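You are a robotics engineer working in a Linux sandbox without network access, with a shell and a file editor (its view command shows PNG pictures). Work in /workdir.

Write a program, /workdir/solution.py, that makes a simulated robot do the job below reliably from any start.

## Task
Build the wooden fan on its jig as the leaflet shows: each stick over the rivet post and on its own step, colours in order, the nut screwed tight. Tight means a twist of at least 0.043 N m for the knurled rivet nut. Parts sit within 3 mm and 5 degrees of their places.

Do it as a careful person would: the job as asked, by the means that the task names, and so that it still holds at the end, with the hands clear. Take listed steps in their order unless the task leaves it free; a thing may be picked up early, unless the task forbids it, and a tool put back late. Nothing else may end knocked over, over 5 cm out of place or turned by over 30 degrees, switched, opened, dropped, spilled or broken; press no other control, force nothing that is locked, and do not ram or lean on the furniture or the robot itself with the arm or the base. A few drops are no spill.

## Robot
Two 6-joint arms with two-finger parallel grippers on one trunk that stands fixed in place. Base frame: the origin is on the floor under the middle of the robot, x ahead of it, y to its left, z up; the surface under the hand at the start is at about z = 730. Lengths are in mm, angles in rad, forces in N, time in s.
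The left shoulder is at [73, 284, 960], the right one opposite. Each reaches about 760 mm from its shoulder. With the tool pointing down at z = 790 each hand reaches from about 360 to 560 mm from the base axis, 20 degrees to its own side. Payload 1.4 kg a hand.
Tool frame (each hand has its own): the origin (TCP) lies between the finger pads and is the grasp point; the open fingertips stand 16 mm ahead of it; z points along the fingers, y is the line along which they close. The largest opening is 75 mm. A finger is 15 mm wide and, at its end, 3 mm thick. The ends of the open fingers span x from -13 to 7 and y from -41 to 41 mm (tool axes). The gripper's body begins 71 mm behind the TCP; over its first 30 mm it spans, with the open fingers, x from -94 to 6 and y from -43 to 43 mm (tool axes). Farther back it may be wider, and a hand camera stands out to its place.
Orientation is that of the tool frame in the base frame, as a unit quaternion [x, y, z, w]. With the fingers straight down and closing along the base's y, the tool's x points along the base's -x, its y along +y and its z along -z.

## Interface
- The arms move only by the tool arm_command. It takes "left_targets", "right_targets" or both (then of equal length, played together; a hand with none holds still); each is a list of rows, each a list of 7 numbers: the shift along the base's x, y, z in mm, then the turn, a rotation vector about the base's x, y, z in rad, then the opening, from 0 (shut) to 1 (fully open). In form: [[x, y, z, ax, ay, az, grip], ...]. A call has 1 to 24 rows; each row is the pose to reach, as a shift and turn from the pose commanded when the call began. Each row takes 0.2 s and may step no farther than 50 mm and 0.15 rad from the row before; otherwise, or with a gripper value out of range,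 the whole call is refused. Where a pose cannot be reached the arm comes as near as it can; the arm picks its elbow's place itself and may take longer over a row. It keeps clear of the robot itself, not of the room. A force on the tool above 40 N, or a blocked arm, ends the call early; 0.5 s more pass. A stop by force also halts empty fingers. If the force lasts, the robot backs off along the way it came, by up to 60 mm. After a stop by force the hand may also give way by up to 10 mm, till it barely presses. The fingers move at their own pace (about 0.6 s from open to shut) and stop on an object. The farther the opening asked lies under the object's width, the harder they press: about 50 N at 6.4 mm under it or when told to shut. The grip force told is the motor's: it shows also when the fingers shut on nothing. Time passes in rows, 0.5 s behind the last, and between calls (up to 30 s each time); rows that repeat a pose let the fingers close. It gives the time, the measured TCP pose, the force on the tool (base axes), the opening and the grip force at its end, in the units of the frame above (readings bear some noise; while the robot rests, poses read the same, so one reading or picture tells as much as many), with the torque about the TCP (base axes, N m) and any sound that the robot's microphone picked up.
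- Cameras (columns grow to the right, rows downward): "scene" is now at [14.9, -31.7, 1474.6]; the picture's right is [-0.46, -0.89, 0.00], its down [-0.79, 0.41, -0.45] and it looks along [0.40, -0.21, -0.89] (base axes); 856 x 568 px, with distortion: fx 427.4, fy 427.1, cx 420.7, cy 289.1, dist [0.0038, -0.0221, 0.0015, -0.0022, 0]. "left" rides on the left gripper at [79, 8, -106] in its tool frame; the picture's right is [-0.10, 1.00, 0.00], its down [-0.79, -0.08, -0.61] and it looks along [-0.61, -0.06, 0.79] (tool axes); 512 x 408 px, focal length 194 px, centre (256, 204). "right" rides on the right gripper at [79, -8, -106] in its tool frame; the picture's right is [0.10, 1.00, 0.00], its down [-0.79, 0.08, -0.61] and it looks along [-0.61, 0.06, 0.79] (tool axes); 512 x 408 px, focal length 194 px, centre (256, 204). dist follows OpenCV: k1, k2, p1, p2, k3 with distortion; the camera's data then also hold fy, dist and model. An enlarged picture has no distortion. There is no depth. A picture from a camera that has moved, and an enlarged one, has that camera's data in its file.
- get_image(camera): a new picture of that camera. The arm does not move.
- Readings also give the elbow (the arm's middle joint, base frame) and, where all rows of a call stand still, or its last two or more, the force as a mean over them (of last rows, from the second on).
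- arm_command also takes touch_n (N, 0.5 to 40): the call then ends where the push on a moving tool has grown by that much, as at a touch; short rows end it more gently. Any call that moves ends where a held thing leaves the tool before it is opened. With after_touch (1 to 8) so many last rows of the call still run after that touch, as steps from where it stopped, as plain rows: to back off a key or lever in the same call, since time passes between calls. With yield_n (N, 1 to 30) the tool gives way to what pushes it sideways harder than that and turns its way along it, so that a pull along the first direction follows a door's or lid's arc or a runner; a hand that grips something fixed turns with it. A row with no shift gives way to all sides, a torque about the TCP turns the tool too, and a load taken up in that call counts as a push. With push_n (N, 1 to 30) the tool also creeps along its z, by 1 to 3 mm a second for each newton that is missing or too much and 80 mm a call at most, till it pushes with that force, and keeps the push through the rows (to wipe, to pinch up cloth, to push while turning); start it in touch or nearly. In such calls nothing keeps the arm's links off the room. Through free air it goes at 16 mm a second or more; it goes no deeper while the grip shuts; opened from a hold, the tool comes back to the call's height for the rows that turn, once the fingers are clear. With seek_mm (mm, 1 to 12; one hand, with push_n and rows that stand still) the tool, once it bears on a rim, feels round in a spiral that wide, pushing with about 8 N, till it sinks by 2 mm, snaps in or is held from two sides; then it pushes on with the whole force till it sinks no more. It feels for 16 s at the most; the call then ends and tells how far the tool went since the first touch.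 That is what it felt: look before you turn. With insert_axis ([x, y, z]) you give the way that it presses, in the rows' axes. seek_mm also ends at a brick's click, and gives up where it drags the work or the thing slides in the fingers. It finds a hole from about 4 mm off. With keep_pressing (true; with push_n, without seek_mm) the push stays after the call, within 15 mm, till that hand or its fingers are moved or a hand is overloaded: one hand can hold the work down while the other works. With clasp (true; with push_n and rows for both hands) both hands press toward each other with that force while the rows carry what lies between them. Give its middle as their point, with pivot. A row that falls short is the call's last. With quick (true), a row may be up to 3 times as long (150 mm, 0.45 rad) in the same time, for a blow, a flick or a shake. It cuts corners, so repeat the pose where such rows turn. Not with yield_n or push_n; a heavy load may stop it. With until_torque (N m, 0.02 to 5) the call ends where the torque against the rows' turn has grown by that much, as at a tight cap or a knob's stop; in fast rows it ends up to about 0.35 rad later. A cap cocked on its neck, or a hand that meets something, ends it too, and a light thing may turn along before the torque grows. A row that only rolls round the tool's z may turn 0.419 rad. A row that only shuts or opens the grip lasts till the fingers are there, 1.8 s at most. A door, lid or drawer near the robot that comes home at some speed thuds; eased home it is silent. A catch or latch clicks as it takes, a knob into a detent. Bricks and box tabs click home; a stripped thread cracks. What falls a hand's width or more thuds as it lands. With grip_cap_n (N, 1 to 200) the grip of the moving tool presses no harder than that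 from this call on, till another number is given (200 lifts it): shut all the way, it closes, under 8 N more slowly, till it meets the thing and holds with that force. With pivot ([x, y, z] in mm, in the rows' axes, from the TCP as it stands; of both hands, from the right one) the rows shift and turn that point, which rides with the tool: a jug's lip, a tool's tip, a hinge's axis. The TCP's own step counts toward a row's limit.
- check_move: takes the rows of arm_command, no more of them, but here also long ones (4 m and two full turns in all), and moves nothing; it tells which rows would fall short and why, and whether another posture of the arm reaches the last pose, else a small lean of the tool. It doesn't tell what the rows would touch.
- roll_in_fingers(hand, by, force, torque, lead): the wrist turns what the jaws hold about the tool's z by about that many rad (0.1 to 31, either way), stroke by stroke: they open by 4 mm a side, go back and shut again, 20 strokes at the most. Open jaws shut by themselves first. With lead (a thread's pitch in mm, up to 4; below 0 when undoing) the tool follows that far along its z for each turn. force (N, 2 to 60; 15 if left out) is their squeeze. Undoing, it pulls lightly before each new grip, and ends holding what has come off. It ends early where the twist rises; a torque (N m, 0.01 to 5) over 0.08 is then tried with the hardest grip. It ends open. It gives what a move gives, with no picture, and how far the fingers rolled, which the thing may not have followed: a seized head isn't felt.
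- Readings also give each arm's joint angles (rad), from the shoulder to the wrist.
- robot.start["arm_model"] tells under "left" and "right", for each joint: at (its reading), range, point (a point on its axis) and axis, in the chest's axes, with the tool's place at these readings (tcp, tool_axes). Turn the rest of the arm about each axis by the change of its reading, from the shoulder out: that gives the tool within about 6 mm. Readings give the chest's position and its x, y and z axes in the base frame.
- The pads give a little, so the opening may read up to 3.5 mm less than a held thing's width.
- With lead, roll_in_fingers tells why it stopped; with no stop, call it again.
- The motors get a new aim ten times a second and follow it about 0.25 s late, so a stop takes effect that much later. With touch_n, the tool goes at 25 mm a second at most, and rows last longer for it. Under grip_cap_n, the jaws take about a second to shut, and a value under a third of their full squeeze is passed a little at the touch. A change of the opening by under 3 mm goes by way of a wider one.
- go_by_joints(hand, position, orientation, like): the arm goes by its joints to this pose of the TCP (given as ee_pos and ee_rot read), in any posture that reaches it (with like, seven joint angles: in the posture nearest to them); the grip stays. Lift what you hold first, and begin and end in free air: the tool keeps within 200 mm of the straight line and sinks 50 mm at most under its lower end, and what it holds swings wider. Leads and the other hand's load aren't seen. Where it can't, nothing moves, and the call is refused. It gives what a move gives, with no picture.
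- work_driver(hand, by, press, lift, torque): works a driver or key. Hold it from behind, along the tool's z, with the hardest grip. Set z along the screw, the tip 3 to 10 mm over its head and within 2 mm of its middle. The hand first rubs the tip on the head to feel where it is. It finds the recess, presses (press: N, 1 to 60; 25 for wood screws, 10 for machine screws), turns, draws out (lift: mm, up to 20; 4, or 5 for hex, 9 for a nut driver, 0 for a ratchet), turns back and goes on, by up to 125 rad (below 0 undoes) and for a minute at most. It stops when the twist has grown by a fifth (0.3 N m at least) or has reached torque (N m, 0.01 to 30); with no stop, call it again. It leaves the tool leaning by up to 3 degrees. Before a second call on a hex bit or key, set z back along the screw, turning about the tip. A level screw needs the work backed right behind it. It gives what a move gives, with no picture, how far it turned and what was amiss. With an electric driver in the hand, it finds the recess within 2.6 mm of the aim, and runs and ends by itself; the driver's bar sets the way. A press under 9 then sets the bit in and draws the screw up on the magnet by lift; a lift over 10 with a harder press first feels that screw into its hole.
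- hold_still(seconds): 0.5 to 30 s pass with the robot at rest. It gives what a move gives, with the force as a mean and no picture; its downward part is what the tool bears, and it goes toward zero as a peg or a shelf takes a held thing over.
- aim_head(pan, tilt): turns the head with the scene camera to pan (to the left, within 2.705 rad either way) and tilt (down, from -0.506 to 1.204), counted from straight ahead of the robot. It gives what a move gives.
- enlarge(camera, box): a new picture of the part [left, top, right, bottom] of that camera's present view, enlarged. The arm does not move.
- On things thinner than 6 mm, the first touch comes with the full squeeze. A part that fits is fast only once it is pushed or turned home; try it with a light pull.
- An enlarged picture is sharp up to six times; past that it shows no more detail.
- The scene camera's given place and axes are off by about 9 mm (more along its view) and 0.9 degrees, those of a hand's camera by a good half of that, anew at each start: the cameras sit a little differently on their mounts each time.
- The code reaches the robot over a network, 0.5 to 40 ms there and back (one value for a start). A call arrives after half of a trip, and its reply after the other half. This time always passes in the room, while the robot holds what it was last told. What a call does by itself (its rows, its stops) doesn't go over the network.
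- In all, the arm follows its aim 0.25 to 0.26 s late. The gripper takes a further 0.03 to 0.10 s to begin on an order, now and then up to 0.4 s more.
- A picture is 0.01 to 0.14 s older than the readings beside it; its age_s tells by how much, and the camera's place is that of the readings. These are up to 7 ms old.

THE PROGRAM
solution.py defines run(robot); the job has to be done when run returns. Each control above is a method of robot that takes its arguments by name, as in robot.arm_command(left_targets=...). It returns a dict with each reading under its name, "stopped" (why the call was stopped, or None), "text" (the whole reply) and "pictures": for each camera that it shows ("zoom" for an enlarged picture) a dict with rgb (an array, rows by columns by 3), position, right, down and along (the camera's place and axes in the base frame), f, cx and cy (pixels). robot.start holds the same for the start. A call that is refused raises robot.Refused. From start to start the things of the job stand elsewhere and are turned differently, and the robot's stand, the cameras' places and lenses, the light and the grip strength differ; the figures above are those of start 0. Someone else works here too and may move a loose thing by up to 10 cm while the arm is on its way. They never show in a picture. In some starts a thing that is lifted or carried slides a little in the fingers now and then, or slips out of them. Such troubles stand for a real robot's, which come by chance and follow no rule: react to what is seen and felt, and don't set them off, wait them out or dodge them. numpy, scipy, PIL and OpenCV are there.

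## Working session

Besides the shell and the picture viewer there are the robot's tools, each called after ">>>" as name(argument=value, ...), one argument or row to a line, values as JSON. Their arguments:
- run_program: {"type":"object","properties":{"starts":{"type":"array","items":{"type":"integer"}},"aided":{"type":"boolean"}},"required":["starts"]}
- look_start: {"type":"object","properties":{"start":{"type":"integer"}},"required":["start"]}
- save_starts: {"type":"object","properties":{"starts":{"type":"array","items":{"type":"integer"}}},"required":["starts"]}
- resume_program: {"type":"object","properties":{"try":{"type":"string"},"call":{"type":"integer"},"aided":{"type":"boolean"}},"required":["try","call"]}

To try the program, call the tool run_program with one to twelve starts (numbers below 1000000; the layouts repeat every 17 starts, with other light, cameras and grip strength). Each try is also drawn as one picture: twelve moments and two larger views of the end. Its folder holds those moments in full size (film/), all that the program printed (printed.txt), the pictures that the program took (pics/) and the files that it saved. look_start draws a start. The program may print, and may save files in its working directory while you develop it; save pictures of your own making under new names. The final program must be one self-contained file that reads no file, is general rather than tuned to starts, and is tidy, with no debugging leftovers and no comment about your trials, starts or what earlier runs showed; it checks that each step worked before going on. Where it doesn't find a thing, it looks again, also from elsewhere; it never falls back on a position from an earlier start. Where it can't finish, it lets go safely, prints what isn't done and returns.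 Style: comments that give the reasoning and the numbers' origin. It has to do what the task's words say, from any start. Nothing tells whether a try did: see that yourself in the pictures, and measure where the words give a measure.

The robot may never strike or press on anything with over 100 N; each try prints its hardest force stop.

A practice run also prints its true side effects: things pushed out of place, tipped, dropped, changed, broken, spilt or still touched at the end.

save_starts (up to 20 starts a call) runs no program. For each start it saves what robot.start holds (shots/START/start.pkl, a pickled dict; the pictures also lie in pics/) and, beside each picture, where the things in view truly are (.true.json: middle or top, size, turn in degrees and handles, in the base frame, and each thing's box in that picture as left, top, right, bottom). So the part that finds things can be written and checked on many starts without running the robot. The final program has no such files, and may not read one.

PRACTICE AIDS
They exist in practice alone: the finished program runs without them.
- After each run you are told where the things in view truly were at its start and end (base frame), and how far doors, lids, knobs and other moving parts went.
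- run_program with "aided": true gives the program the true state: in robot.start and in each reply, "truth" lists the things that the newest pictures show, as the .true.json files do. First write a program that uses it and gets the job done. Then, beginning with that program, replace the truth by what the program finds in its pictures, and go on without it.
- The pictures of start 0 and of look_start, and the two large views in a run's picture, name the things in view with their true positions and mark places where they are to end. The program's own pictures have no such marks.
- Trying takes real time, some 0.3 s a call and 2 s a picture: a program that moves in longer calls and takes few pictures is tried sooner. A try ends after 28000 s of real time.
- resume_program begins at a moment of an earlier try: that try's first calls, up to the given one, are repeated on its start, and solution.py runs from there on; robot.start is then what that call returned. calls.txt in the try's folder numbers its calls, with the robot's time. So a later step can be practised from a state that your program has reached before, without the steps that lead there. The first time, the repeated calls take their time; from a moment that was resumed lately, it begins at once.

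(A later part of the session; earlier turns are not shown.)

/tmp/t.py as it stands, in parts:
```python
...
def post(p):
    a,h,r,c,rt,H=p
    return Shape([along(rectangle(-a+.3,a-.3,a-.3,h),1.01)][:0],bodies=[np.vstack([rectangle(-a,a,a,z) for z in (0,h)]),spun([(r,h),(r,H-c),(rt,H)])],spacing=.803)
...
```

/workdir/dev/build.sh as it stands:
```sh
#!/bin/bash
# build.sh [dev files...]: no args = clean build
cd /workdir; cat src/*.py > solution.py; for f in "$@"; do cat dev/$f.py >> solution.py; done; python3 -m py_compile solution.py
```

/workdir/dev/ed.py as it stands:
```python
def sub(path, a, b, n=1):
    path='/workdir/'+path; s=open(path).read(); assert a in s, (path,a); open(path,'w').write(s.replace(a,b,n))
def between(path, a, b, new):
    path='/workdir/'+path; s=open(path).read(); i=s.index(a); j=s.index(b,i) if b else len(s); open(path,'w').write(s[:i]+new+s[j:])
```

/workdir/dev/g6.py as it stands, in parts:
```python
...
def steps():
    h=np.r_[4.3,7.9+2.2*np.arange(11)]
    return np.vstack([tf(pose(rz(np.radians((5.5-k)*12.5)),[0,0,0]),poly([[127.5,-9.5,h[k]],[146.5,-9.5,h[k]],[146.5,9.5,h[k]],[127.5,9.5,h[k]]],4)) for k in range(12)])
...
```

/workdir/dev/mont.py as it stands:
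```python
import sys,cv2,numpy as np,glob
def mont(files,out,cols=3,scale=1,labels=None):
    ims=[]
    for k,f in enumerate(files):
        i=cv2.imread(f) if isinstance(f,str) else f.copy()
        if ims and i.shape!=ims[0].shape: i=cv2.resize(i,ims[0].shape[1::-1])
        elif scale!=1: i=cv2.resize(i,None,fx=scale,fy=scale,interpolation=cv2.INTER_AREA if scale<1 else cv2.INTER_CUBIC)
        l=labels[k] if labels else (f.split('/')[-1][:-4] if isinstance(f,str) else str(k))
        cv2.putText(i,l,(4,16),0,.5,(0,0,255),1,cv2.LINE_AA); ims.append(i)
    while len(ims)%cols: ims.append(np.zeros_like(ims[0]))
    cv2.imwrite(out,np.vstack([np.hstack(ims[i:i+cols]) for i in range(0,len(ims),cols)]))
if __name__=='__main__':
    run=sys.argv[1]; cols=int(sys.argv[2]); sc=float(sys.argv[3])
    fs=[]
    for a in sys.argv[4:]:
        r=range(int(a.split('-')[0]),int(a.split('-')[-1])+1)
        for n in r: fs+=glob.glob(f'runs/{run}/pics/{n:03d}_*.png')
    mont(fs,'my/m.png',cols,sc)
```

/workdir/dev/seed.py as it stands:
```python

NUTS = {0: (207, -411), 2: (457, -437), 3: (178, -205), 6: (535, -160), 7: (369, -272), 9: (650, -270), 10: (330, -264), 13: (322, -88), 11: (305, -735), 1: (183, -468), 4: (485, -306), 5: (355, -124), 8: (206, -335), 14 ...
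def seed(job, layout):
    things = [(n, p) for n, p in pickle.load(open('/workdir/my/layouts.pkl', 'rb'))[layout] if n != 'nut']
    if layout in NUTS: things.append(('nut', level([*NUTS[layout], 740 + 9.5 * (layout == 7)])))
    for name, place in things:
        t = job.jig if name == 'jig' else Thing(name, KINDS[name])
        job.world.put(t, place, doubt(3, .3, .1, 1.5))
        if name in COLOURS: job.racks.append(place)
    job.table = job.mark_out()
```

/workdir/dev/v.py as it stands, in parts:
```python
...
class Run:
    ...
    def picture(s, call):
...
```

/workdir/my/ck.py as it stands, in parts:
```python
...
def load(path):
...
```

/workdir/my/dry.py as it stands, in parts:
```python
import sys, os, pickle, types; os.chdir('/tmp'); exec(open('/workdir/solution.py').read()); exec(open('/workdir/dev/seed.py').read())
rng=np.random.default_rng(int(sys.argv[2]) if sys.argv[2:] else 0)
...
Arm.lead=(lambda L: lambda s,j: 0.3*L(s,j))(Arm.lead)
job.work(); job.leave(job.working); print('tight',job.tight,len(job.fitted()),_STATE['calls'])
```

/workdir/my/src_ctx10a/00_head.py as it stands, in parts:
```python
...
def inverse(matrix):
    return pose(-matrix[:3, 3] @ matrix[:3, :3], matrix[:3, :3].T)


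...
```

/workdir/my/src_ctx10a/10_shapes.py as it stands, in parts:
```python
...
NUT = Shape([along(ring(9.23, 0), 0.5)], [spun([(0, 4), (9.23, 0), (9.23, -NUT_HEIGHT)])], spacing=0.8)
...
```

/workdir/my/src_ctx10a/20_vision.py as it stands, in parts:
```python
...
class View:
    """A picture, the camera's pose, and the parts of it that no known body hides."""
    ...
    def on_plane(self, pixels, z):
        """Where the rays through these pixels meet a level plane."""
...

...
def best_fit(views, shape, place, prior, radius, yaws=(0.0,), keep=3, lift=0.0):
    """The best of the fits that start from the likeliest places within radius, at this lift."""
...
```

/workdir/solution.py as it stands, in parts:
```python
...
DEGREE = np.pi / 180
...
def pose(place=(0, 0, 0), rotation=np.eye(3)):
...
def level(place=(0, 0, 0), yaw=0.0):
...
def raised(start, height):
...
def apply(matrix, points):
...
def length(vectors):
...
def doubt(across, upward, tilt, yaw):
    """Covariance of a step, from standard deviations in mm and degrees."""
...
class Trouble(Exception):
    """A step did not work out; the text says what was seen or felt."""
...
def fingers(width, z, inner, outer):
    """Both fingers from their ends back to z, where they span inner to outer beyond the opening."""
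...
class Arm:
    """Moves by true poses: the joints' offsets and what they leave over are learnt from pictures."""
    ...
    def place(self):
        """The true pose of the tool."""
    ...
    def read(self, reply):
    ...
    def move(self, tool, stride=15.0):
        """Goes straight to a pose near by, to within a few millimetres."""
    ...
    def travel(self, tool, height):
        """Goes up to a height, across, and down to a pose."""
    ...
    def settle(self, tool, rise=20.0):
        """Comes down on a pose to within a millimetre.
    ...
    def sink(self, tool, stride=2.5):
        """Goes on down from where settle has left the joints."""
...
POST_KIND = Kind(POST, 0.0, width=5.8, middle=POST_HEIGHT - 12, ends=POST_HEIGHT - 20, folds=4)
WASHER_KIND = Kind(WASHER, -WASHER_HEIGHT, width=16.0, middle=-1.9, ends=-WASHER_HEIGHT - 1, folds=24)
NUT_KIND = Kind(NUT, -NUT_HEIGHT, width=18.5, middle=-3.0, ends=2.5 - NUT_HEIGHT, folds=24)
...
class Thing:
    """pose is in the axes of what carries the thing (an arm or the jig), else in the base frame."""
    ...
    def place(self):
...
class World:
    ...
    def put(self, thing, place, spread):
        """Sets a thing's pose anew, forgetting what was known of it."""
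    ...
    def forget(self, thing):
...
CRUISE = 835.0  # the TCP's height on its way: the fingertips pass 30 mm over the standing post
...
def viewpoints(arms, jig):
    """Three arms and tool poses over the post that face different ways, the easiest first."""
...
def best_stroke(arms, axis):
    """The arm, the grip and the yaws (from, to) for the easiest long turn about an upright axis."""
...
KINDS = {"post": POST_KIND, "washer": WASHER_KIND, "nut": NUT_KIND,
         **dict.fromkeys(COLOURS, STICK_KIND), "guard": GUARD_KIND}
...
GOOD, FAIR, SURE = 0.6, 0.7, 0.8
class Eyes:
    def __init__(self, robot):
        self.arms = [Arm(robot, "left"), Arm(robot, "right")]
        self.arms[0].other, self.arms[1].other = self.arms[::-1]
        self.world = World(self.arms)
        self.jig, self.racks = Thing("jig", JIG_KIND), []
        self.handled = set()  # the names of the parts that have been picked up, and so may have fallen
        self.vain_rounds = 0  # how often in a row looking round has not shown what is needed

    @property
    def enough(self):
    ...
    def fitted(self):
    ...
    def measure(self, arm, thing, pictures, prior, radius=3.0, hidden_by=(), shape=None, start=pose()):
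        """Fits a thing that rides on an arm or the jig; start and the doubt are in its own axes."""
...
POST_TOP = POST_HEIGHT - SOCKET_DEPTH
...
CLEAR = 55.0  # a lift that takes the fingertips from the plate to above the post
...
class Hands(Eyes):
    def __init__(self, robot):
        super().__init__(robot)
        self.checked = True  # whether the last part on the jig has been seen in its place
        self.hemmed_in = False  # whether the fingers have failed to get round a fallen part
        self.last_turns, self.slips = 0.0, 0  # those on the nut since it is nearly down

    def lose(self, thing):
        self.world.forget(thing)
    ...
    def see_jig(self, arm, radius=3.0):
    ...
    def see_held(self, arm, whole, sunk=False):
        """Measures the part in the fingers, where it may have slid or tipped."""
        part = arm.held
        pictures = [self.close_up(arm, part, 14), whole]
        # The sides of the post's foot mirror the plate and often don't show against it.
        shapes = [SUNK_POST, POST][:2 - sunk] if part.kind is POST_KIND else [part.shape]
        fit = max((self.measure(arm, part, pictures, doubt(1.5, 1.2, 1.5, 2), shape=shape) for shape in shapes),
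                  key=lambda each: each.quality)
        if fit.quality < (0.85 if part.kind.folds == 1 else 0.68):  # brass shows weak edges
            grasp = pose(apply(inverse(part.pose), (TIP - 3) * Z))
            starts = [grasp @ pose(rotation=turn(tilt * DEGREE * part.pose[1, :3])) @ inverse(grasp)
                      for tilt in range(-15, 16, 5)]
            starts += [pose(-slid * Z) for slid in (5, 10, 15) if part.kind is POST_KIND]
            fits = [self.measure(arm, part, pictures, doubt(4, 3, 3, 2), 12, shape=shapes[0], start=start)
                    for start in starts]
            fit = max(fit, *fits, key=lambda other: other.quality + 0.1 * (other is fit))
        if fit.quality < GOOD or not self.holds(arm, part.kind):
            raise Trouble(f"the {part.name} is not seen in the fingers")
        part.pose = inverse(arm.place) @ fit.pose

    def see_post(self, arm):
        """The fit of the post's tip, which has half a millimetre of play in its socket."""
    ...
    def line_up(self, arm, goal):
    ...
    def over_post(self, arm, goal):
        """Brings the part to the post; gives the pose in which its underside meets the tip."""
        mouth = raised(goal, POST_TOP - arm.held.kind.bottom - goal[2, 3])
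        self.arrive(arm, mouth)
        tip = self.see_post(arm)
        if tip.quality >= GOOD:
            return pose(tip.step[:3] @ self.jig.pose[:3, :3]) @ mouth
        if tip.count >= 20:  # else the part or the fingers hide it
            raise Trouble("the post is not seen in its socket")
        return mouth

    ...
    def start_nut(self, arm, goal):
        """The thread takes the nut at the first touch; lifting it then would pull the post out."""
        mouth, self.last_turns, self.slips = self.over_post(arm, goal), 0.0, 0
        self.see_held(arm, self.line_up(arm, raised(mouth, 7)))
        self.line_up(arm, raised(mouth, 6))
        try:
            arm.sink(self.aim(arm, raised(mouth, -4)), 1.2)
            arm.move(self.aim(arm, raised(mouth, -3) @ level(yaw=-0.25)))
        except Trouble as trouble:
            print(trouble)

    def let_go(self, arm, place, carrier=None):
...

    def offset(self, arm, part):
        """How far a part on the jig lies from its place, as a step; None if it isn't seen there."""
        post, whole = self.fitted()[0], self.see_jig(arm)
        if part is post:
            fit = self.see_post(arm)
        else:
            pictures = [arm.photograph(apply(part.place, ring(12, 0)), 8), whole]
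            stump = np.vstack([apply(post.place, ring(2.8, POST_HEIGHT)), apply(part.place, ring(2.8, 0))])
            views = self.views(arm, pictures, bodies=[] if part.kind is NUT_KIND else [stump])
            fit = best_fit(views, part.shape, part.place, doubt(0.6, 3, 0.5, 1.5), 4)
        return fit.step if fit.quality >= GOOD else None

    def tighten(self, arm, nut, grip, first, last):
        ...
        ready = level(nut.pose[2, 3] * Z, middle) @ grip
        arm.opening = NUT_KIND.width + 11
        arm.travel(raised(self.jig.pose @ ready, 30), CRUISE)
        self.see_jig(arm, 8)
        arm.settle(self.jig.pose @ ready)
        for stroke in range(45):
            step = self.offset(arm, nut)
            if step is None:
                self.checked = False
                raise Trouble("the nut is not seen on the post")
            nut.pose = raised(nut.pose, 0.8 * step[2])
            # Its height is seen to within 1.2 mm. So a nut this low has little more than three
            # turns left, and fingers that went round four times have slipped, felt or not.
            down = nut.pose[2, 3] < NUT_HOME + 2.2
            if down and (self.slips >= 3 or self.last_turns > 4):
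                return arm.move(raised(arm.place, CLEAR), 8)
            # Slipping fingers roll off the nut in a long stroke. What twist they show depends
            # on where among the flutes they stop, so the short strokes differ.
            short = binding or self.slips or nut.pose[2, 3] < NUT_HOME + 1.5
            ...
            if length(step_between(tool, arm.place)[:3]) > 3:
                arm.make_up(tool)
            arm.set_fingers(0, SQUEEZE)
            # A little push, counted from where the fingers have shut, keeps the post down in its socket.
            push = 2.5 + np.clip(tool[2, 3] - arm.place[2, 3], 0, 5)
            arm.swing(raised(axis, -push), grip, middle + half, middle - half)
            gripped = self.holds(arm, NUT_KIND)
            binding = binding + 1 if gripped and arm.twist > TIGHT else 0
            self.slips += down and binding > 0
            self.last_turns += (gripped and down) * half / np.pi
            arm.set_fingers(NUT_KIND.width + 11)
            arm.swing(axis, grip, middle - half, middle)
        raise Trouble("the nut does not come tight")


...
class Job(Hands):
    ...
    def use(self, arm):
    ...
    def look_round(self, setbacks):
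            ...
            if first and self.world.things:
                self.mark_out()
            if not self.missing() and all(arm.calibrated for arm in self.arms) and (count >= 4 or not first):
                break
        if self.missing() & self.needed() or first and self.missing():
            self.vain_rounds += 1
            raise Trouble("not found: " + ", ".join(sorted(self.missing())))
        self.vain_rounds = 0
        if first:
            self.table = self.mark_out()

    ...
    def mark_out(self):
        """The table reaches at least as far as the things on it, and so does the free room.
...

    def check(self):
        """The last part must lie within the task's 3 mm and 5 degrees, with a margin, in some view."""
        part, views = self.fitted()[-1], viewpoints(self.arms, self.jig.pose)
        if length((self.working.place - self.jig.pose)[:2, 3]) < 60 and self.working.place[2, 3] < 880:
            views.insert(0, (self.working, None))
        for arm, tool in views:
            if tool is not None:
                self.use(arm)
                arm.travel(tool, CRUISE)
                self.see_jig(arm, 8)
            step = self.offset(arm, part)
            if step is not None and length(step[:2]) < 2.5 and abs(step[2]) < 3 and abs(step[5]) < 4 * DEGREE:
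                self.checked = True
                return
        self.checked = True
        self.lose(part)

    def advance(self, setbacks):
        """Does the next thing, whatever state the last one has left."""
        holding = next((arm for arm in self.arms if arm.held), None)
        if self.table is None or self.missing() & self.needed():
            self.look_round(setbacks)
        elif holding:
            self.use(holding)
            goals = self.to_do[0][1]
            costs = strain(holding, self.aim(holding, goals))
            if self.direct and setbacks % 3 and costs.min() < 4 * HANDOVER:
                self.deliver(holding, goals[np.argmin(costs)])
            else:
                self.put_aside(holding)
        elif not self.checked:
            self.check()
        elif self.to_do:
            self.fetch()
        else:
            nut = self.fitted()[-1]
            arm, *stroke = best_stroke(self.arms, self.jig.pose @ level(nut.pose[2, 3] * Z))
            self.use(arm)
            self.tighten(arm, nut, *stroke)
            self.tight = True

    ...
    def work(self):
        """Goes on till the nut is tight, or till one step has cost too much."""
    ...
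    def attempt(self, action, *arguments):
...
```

View /workdir/my/m.png

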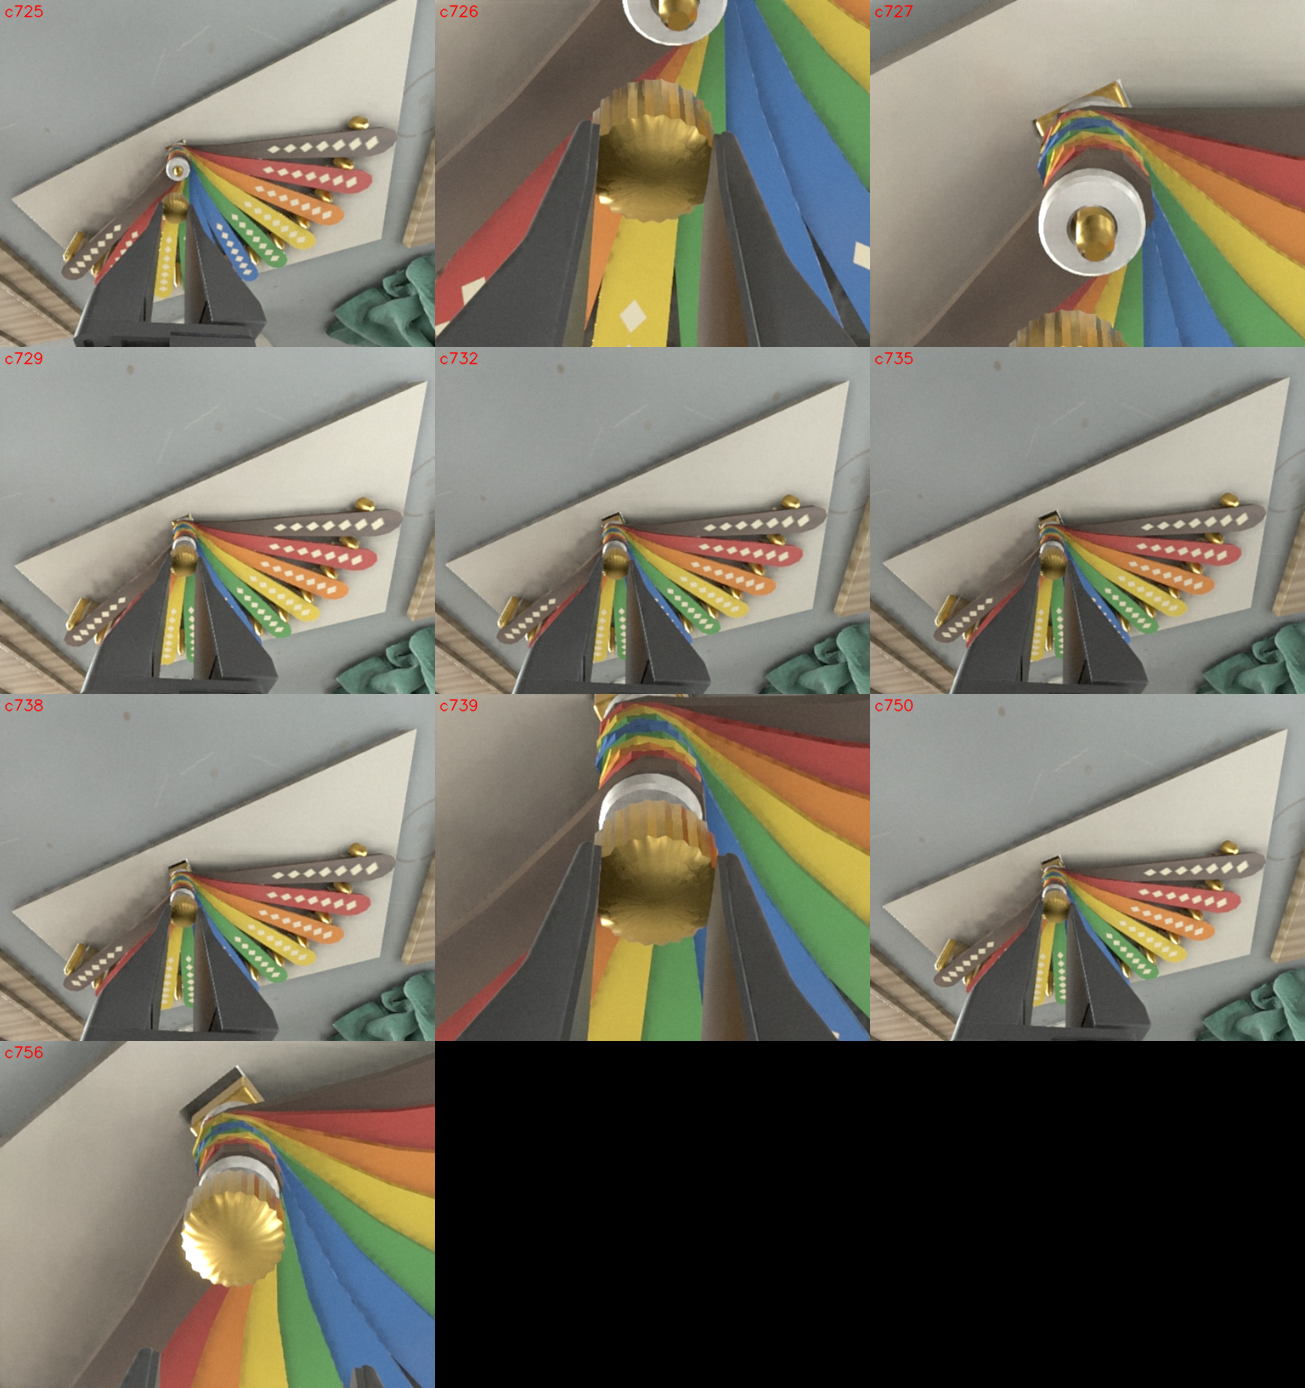

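```bash
cd /workdir; cp -r src my/src_ctx10b; cat > my/e11.py <<'EOF'
import sys; sys.path.insert(0,'/workdir/dev')
from ed import *
import glob
H=glob.glob('src/60_hands*')[0]; J=glob.glob('src/70_job*')[0]; E=glob.glob('src/55_eyes*')[0]
sub(H,'''        if fit.quality < (0.85 if part.kind.folds == 1 else 0.68):  # brass shows weak edges
''','''        if part.kind is NUT_KIND and length(fit.step[:3]) > 2:  # more than a grasp errs by: it has slid down
            slid = self.measure(arm, part, pictures, doubt(1.5, 5, 1.5, 2), 6)
            fit = max(fit, slid, key=lambda each: each.quality + 0.03 * (each is slid))
        if fit.quality < (0.85 if part.kind.folds == 1 else 0.68):  # brass shows weak edges
''')
sub(H,'''        """The thread takes the nut at the first touch; lifting it then would pull the post out."""
        mouth, self.last_turns, self.slips = self.over_post(arm, goal), 0.0, 0
        self.see_held(arm, self.line_up(arm, raised(mouth, 7)))
        self.line_up(arm, raised(mouth, 6))
''','''        """The thread takes the nut at the first touch; lifting it then would pull the post out.

        So it is lined up higher above the post than it can have slid in the fingers.
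        """
        mouth, self.last_turns, self.slips = self.over_post(arm, goal), 0.0, 0
        self.see_held(arm, self.line_up(arm, raised(mouth, 12)))
        self.line_up(arm, raised(mouth, 10))
''')
sub(H,'''    def offset(self, arm, part):
''','''    def strip_down(self, arm, part, grip):
        """Strokes down the post's tip with a fingertip on each side, which frees a part caught on it."""
        above = level((POST_TOP + 9 - NUT_KIND.ends) * Z) @ grip
        arm.opening = POST_KIND.width + 4
        arm.travel(raised(self.jig.pose @ above, 20), CRUISE)
        for radius in (8, 3):
            self.see_jig(arm, radius)
            arm.settle(self.jig.pose @ above)
        arm.sink(raised(self.jig.pose @ above, max(part.pose[2, 3] - POST_TOP, -12) - 9), 1.2)
        arm.move(raised(arm.place, CLEAR), 8)

    def offset(self, arm, part):
''')
between_old=open(J).read()
a=between_old.index('    def check(self):'); b=between_old.index('    def advance(self')
new='''    def in_place(self, part):
        """Whether a part lies within the task's 3 mm and 5 degrees, with a margin, in some view."""
        views = viewpoints(self.arms, self.jig.pose)
        if length((self.working.place - self.jig.pose)[:2, 3]) < 60 and self.working.place[2, 3] < 880:
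            views.insert(0, (self.working, None))
        for arm, tool in views:
            if tool is not None:
                self.use(arm)
                arm.travel(tool, CRUISE)
                self.see_jig(arm, 8)
            step = self.offset(arm, part)
            if step is not None and length(step[:2]) < 2.5 and abs(step[2]) < 3 and abs(step[5]) < 4 * DEGREE:
                return True
        return False

    def check(self):
        """Makes sure of the last part on the jig; one that isn't there has to be sought."""
        part = self.fitted()[-1]
        there = self.in_place(part)
        if not there and part.kind is WASHER_KIND:  # it can hang aslant on the post's tip
            arm, grip, first, last = best_stroke(self.arms, self.jig.pose @ level(POST_TOP * Z))
            self.use(arm)
            self.strip_down(arm, part, level(yaw=(first + last) / 2) @ grip)
            there = self.in_place(part)
        if not there and part.kind is NUT_KIND and self.strokes > 1:
            # Fingers have gone round it on the post. Taking it for a loose one would lift the fan.
            there = self.see_post(self.working).quality < SURE
        self.checked = True
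        if not there:
            self.lose(part)

'''
open(J,'w').write(between_old[:a]+new+between_old[b:])
sub(H,'''        self.last_turns, self.slips = 0.0, 0  # those on the nut since it is nearly down
''','''        self.last_turns, self.slips = 0.0, 0  # those on the nut since it is nearly down
        self.strokes = 0  # how often the fingers have had the nut since it was started
''')
sub(H,'''        mouth, self.last_turns, self.slips = self.over_post(arm, goal), 0.0, 0
''','''        mouth, self.last_turns, self.slips, self.strokes = self.over_post(arm, goal), 0.0, 0, 0
''')
sub(H,'''            self.slips += down and binding > 0
''','''            self.strokes = self.strokes + 1 if gripped else 0
            self.slips += down and binding > 0
''')
sub(H,"# how often the fingers have had the nut since it was started","# in how many strokes in a row the fingers have had the nut")
EOF
python3 my/e11.py && dev/build.sh wrap && (timeout 100 python3 my/dry.py 0 2>&1 | tail -8); dev/build.sh; python3 -m pyflakes solution.py; awk 'length>112' solution.py | wc -l; grep -n "def doubt" -A6 solution.py; grep -n "def level" -A4 solution.py; grep -n "def raised" -A4 solution.py; cat my/dry.py | head -70
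```

```text
Setback: the nut is not seen on the post.
Setback: the nut is not seen on the post.
Setback: the nut is not seen on the post.
Setback: the nut is not seen on the post.
Setback: the nut is not seen on the post.
Setback: the nut is not seen on the post.
Setback: the nut is not seen on the post.
tight False 16 873
0
68:def doubt(across, upward, tilt, yaw):
69-    """Covariance of a step, from standard deviations in mm and degrees."""
70-    return np.diag(np.r_[across, across, upward, np.array([tilt, tilt, yaw]) * DEGREE] ** 2)
71-
72-
73-class Trouble(Exception):
74-    """A step did not work out; the text says what was seen or felt."""
31:def level(place=(0, 0, 0), yaw=0.0):
32-    return pose(place, turn(yaw * Z))
33-
34-
35-def raised(start, height):
35:def raised(start, height):
36-    return pose(height * Z) @ start
37-
38-
39-def inverse(matrix):
import sys, os, pickle, types; os.chdir('/tmp'); exec(open('/workdir/solution.py').read()); exec(open('/workdir/dev/seed.py').read())
rng=np.random.default_rng(int(sys.argv[2]) if sys.argv[2:] else 0)
class Fake:
    class Refused(Exception): pass
    def __init__(s):
        s.start=pickle.load(open('/workdir/shots/0/start.pkl','rb')); s.st=dict(s.start); s.job=None
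        s.cmd={h:pose(s.start[h+'_ee_pos'],Rotation.from_quat(s.start[h+'_ee_rot']).as_matrix()) for h in('left','right')}
    def reply(s,h):
        p=s.cmd[h]; s.st[h+'_ee_pos']=(p[:3,3]+[0,0,rng.uniform(0,14)]).tolist(); s.st[h+'_ee_rot']=Rotation.from_matrix(p[:3,:3]).as_quat().tolist(); s.st.update(stopped=None,text=''); s.st[h+'_torque']=[0,0,.2]; return dict(s.st)
    def arm_command(s,**k):
        h='left' if 'left_targets' in k else 'right'; rows=np.array(k[h+'_targets']); assert len(rows)<=24
        d=np.diff(np.vstack([np.zeros(7),rows]),axis=0); assert length(d[:,:3]).max()<50
        s.cmd[h]=stepped(s.cmd[h],rows[-1,:6]); s.st[h+'_grip_width']=max(75*rows[-1,6], s.w); return s.reply(h)
    def go_by_joints(s,hand,**k): return s.reply(hand)
f=Fake(); f.w=0; job=Job(_Robot(f)); lay=int(sys.argv[1]); seed(job,lay)
Arm.photograph=lambda *a,**k: None; Eyes.locate=lambda *a,**k: True; Eyes.views=lambda *a,**k: None
mk=lambda p,q=1: types.SimpleNamespace(pose=p,quality=q,count=50,step=np.zeros(6))
Eyes.measure=lambda s,arm,t,*a,**k: mk(t.place@pose(Z*(9 if t.carrier is arm and rng.random()<.15 else 0)), rng.choice([1,1,.65]))
def best_fit(v,sh,p,*a,**k): return mk(p,rng.choice([1,1,1,.3]))
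Hands.holds=lambda *a: True
def _lr(s,n):
    for nm in s.missing(): s.world.put(Thing(nm,KINDS[nm]),level([300,-150,TABLE-KINDS[nm].bottom],-1.57),np.eye(6))
Job.look_round=_lr
t=job.loose('post')[0]; job.world.forget(t); job.world.put(Thing('post',TOPPLED['post']),job.jig.pose@level([30,20,0],2.0),np.eye(6))
Arm.read0=Arm.read
def rd(s,r):
    s.read0(r); s.joints=s.solve(s.forward(s.joints)); 
for a in job.arms: a.regain()
Arm.lead=(lambda L: lambda s,j: 0.3*L(s,j))(Arm.lead)
job.work(); job.leave(job.working); print('tight',job.tight,len(job.fitted()),_STATE['calls'])
python3.13: No module named pyflakes
```

```bash
cd /workdir; cat > my/a228.py <<'EOF'
import sys; sys.path.insert(0,'/workdir/dev')
from v import *
r=Run('038_start228')
def cam(c):
    d=json.load(open(r.files[c][:-4]+'.json'))
    return pose(d['position'],Rotation.from_matrix(np.array([d['right'],d['down'],d['along']]).T).as_matrix())
def view(c,px):
    v=View(r.picture(c),cam(c)); return v
def free(c,px):
    v=View(r.picture(c),cam(c)); h,w=v.free.shape
    out=[]
    for dz in range(95,140,5):
        p=v.on_plane(np.array([px[0]*w,px[1]*h]),cam(c)[2,3]-dz)
        f=best_fit([v],NUT,level(p),doubt(4,4,2,10),6); out.append(f)
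    f=max(out,key=lambda f:f.quality); print(c,'free q %.2f'%f.quality,'rel cam',f.pose[:3,3]-cam(c)[:3,3],[round(float(g.pose[2,3]-cam(c)[2,3]),1) for g in out if g.quality>f.quality-.06]); return f
f0=free(720,(.5,.57)); rel=inverse(cam(720))@f0.pose
print('in cam at pick',rel[:3,3])
for c,px in((726,(.5,.5)),(739,(.5,.56))):
    f=free(c,px); print(' in cam',(inverse(cam(c))@f.pose)[:3,3],' slid',f.pose[:3,3]-(cam(c)@rel)[:3,3])
    v=View(r.picture(c),cam(c))
    for pr,rad in((doubt(1.5,1.2,1.5,2),3),(doubt(1.5,5,1.5,2),6)):
        g=best_fit([v],NUT,cam(c)@rel,pr,rad); print('  prior fit q %.2f'%g.quality,g.step[:3],g.step[3:]/DEGREE)
EOF
python3 my/a228.py
```

```text
720 free q 0.94 rel cam [  28.54   74.83 -107.85] [-107.4, -107.9, -107.8, -108.0, -108.3]
in cam at pick [ -2.05  -4.34 134.25]
726 free q 0.88 rel cam [  70.38  -32.13 -116.46] [-116.3, -116.5]
 in cam [ -1.32  -8.61 139.55]  slid [ 0.16  0.84 -6.79]
  prior fit q 0.89 [-0.54  1.13 -5.58] [-1.14  1.16 -0.56]
  prior fit q 0.88 [ 0.13  0.83 -6.75] [-1.31  0.8  -0.33]
739 free q 0.91 rel cam [  75.06  -30.4  -113.74] [-113.4, -113.5, -113.7]
 in cam [ -1.32  -8.57 139.36]  slid [ 0.27  0.85 -6.62]
  prior fit q 0.90 [-0.45  1.12 -5.48] [-1.15  0.93 -0.94]
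  prior fit q 0.92 [ 0.35  0.8  -6.75] [-1.06  0.08 -0.46]
```

```bash
cd /workdir; cat runs/038_start224/printed.txt; grep go_by runs/038_start224/calls.txt | awk '{printf "%s ", $1}'; python3 dev/v.py 038_start224 6 0.42 c215-262 c430-463; sed -e 's/rng.choice(\[1,1,1,.3\])/rng.choice([1,.3,.3])/' my/dry.py > my/dry2.py; sed -i 's/^job.work()/_sd=Hands.strip_down\ndef sd(s,a,p,g):\n    print("STRIP",p.pose[2,3]); _sd(s,a,p,g)\nHands.strip_down=sd\njob.work()/' my/dry2.py; dev/build.sh wrap; for k in 1 2 3; do timeout 60 python3 my/dry2.py 0 $k 2>&1 | grep -E "STRIP|Error|Trace|tight" | head -5; done; dev/build.sh
```

```text
Setback: the guard does not go in.
Setback: the post is not seen in its socket.
Setback: the post is not seen in its socket.
Setback: the post is not seen in its socket.
Setback: the post is not seen in its socket.
Setback: the post is not seen in its socket.
Setback: the orange does not go in.
Setback: the post is not seen in its socket.
Setback: the post is not seen in its socket.
1 3 239 246 253 273 280 287 449 456 463 1117 tight False 16 735
tight False 16 622
tight False 16 641
```

View /workdir/my/m.png

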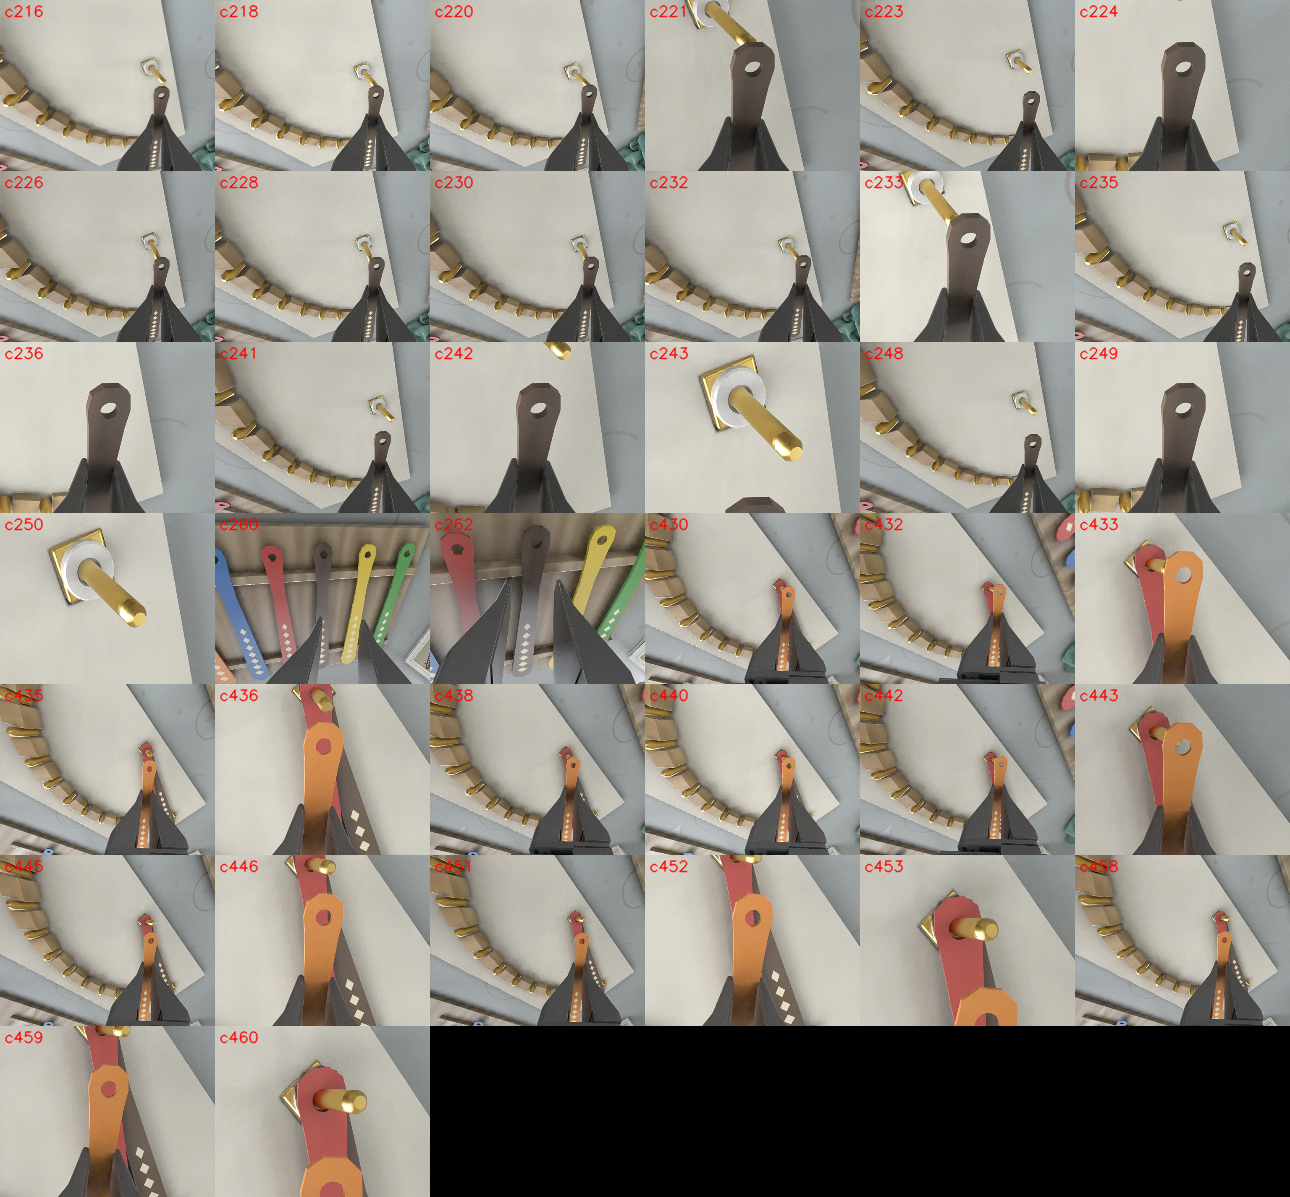

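```bash
cd /workdir; cat > my/e12.py <<'EOF'
import sys; sys.path.insert(0,'/workdir/dev')
from ed import *
import glob
H=glob.glob('src/60_hands*')[0]; J=glob.glob('src/70_job*')[0]; E=glob.glob('src/55_eyes*')[0]
sub(H,'''            raise Trouble("the post is not seen in its socket")
''','''            self.world.forget(self.jig)  # it may have been seen amiss; a wide view tells
            raise Trouble("the post is not seen in its socket")
''')
sub(J,'''        self.vain_rounds = 0
        if first:
''','''        if first:
''')
sub(J,'''        self.checked = False
        self.let_go(arm, goal, self.jig)
''','''        self.checked, self.vain_rounds = False, 0
        self.let_go(arm, goal, self.jig)
''')
sub(E,"# how often in a row looking round has not shown what is needed","# how often looking round has been in vain since a part was last fitted")
EOF
python3 my/e12.py; dev/build.sh wrap; python3 - <<'EOF'
s=open('/workdir/my/dry.py').read()
s=s[:s.index('job.work()')]+'''
for name,goals in job.steps[:15]:
    t=Thing(name,KINDS[name]); job.world.put(t,goals[0],doubt(1,1,1,1)); t.carrier=job.jig
job.table=job.mark_out()
seq=iter([False,True,False]); Job.in_place=lambda s,p: next(seq)
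_s=Arm.sink
def sk(a,tool,*r):
    tips=apply(inverse(job.jig.pose)@tool,np.vstack(fingers(a.opening,0,0,3))); lo=tips[tips[:,2]<tips[:,2].min()+4]
    print('sink tips',lo.min(0),lo.max(0),'washer top',job.fitted()[-1].pose[2,3],a.side); _s(a,tool,*r)
Arm.sink=sk
job.check(); print('ok',job.checked,len(job.fitted()))
name,goals=job.steps[15]; t=Thing(name,KINDS[name]); job.world.put(t,goals[0],doubt(1,1,1,1)); t.carrier=job.jig; job.strokes=3
print(job.attempt(job.check),len(job.fitted()))
'''
open('/workdir/my/dry3.py','w').write(s)
EOF
timeout 60 python3 my/dry3.py 0 2>&1 | tail; dev/build.sh; grep -n "def forget" -A8 solution.py; diff runs/038_start228/solution.py solution.py | grep -c '^[<>]'
```

```text
sink tips [-8.53 -9.43 36.9 ] [ 8.54  9.43 36.9 ] washer top 36.9 right
ok True 15
Setback: the nut is not where it was.
False 15
754:    def forget(self, thing):
755-        slot = self.slot(thing)
756-        self.doubt = np.delete(np.delete(self.doubt, slot, axis=0), slot, axis=1)
757-        self.things.remove(thing)
758-
759-    def loosen(self, thing, spread):
760-        self.doubt[np.ix_(self.slot(thing), self.slot(thing))] += spread
761-
762-    def fade(self, arm):
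59
```

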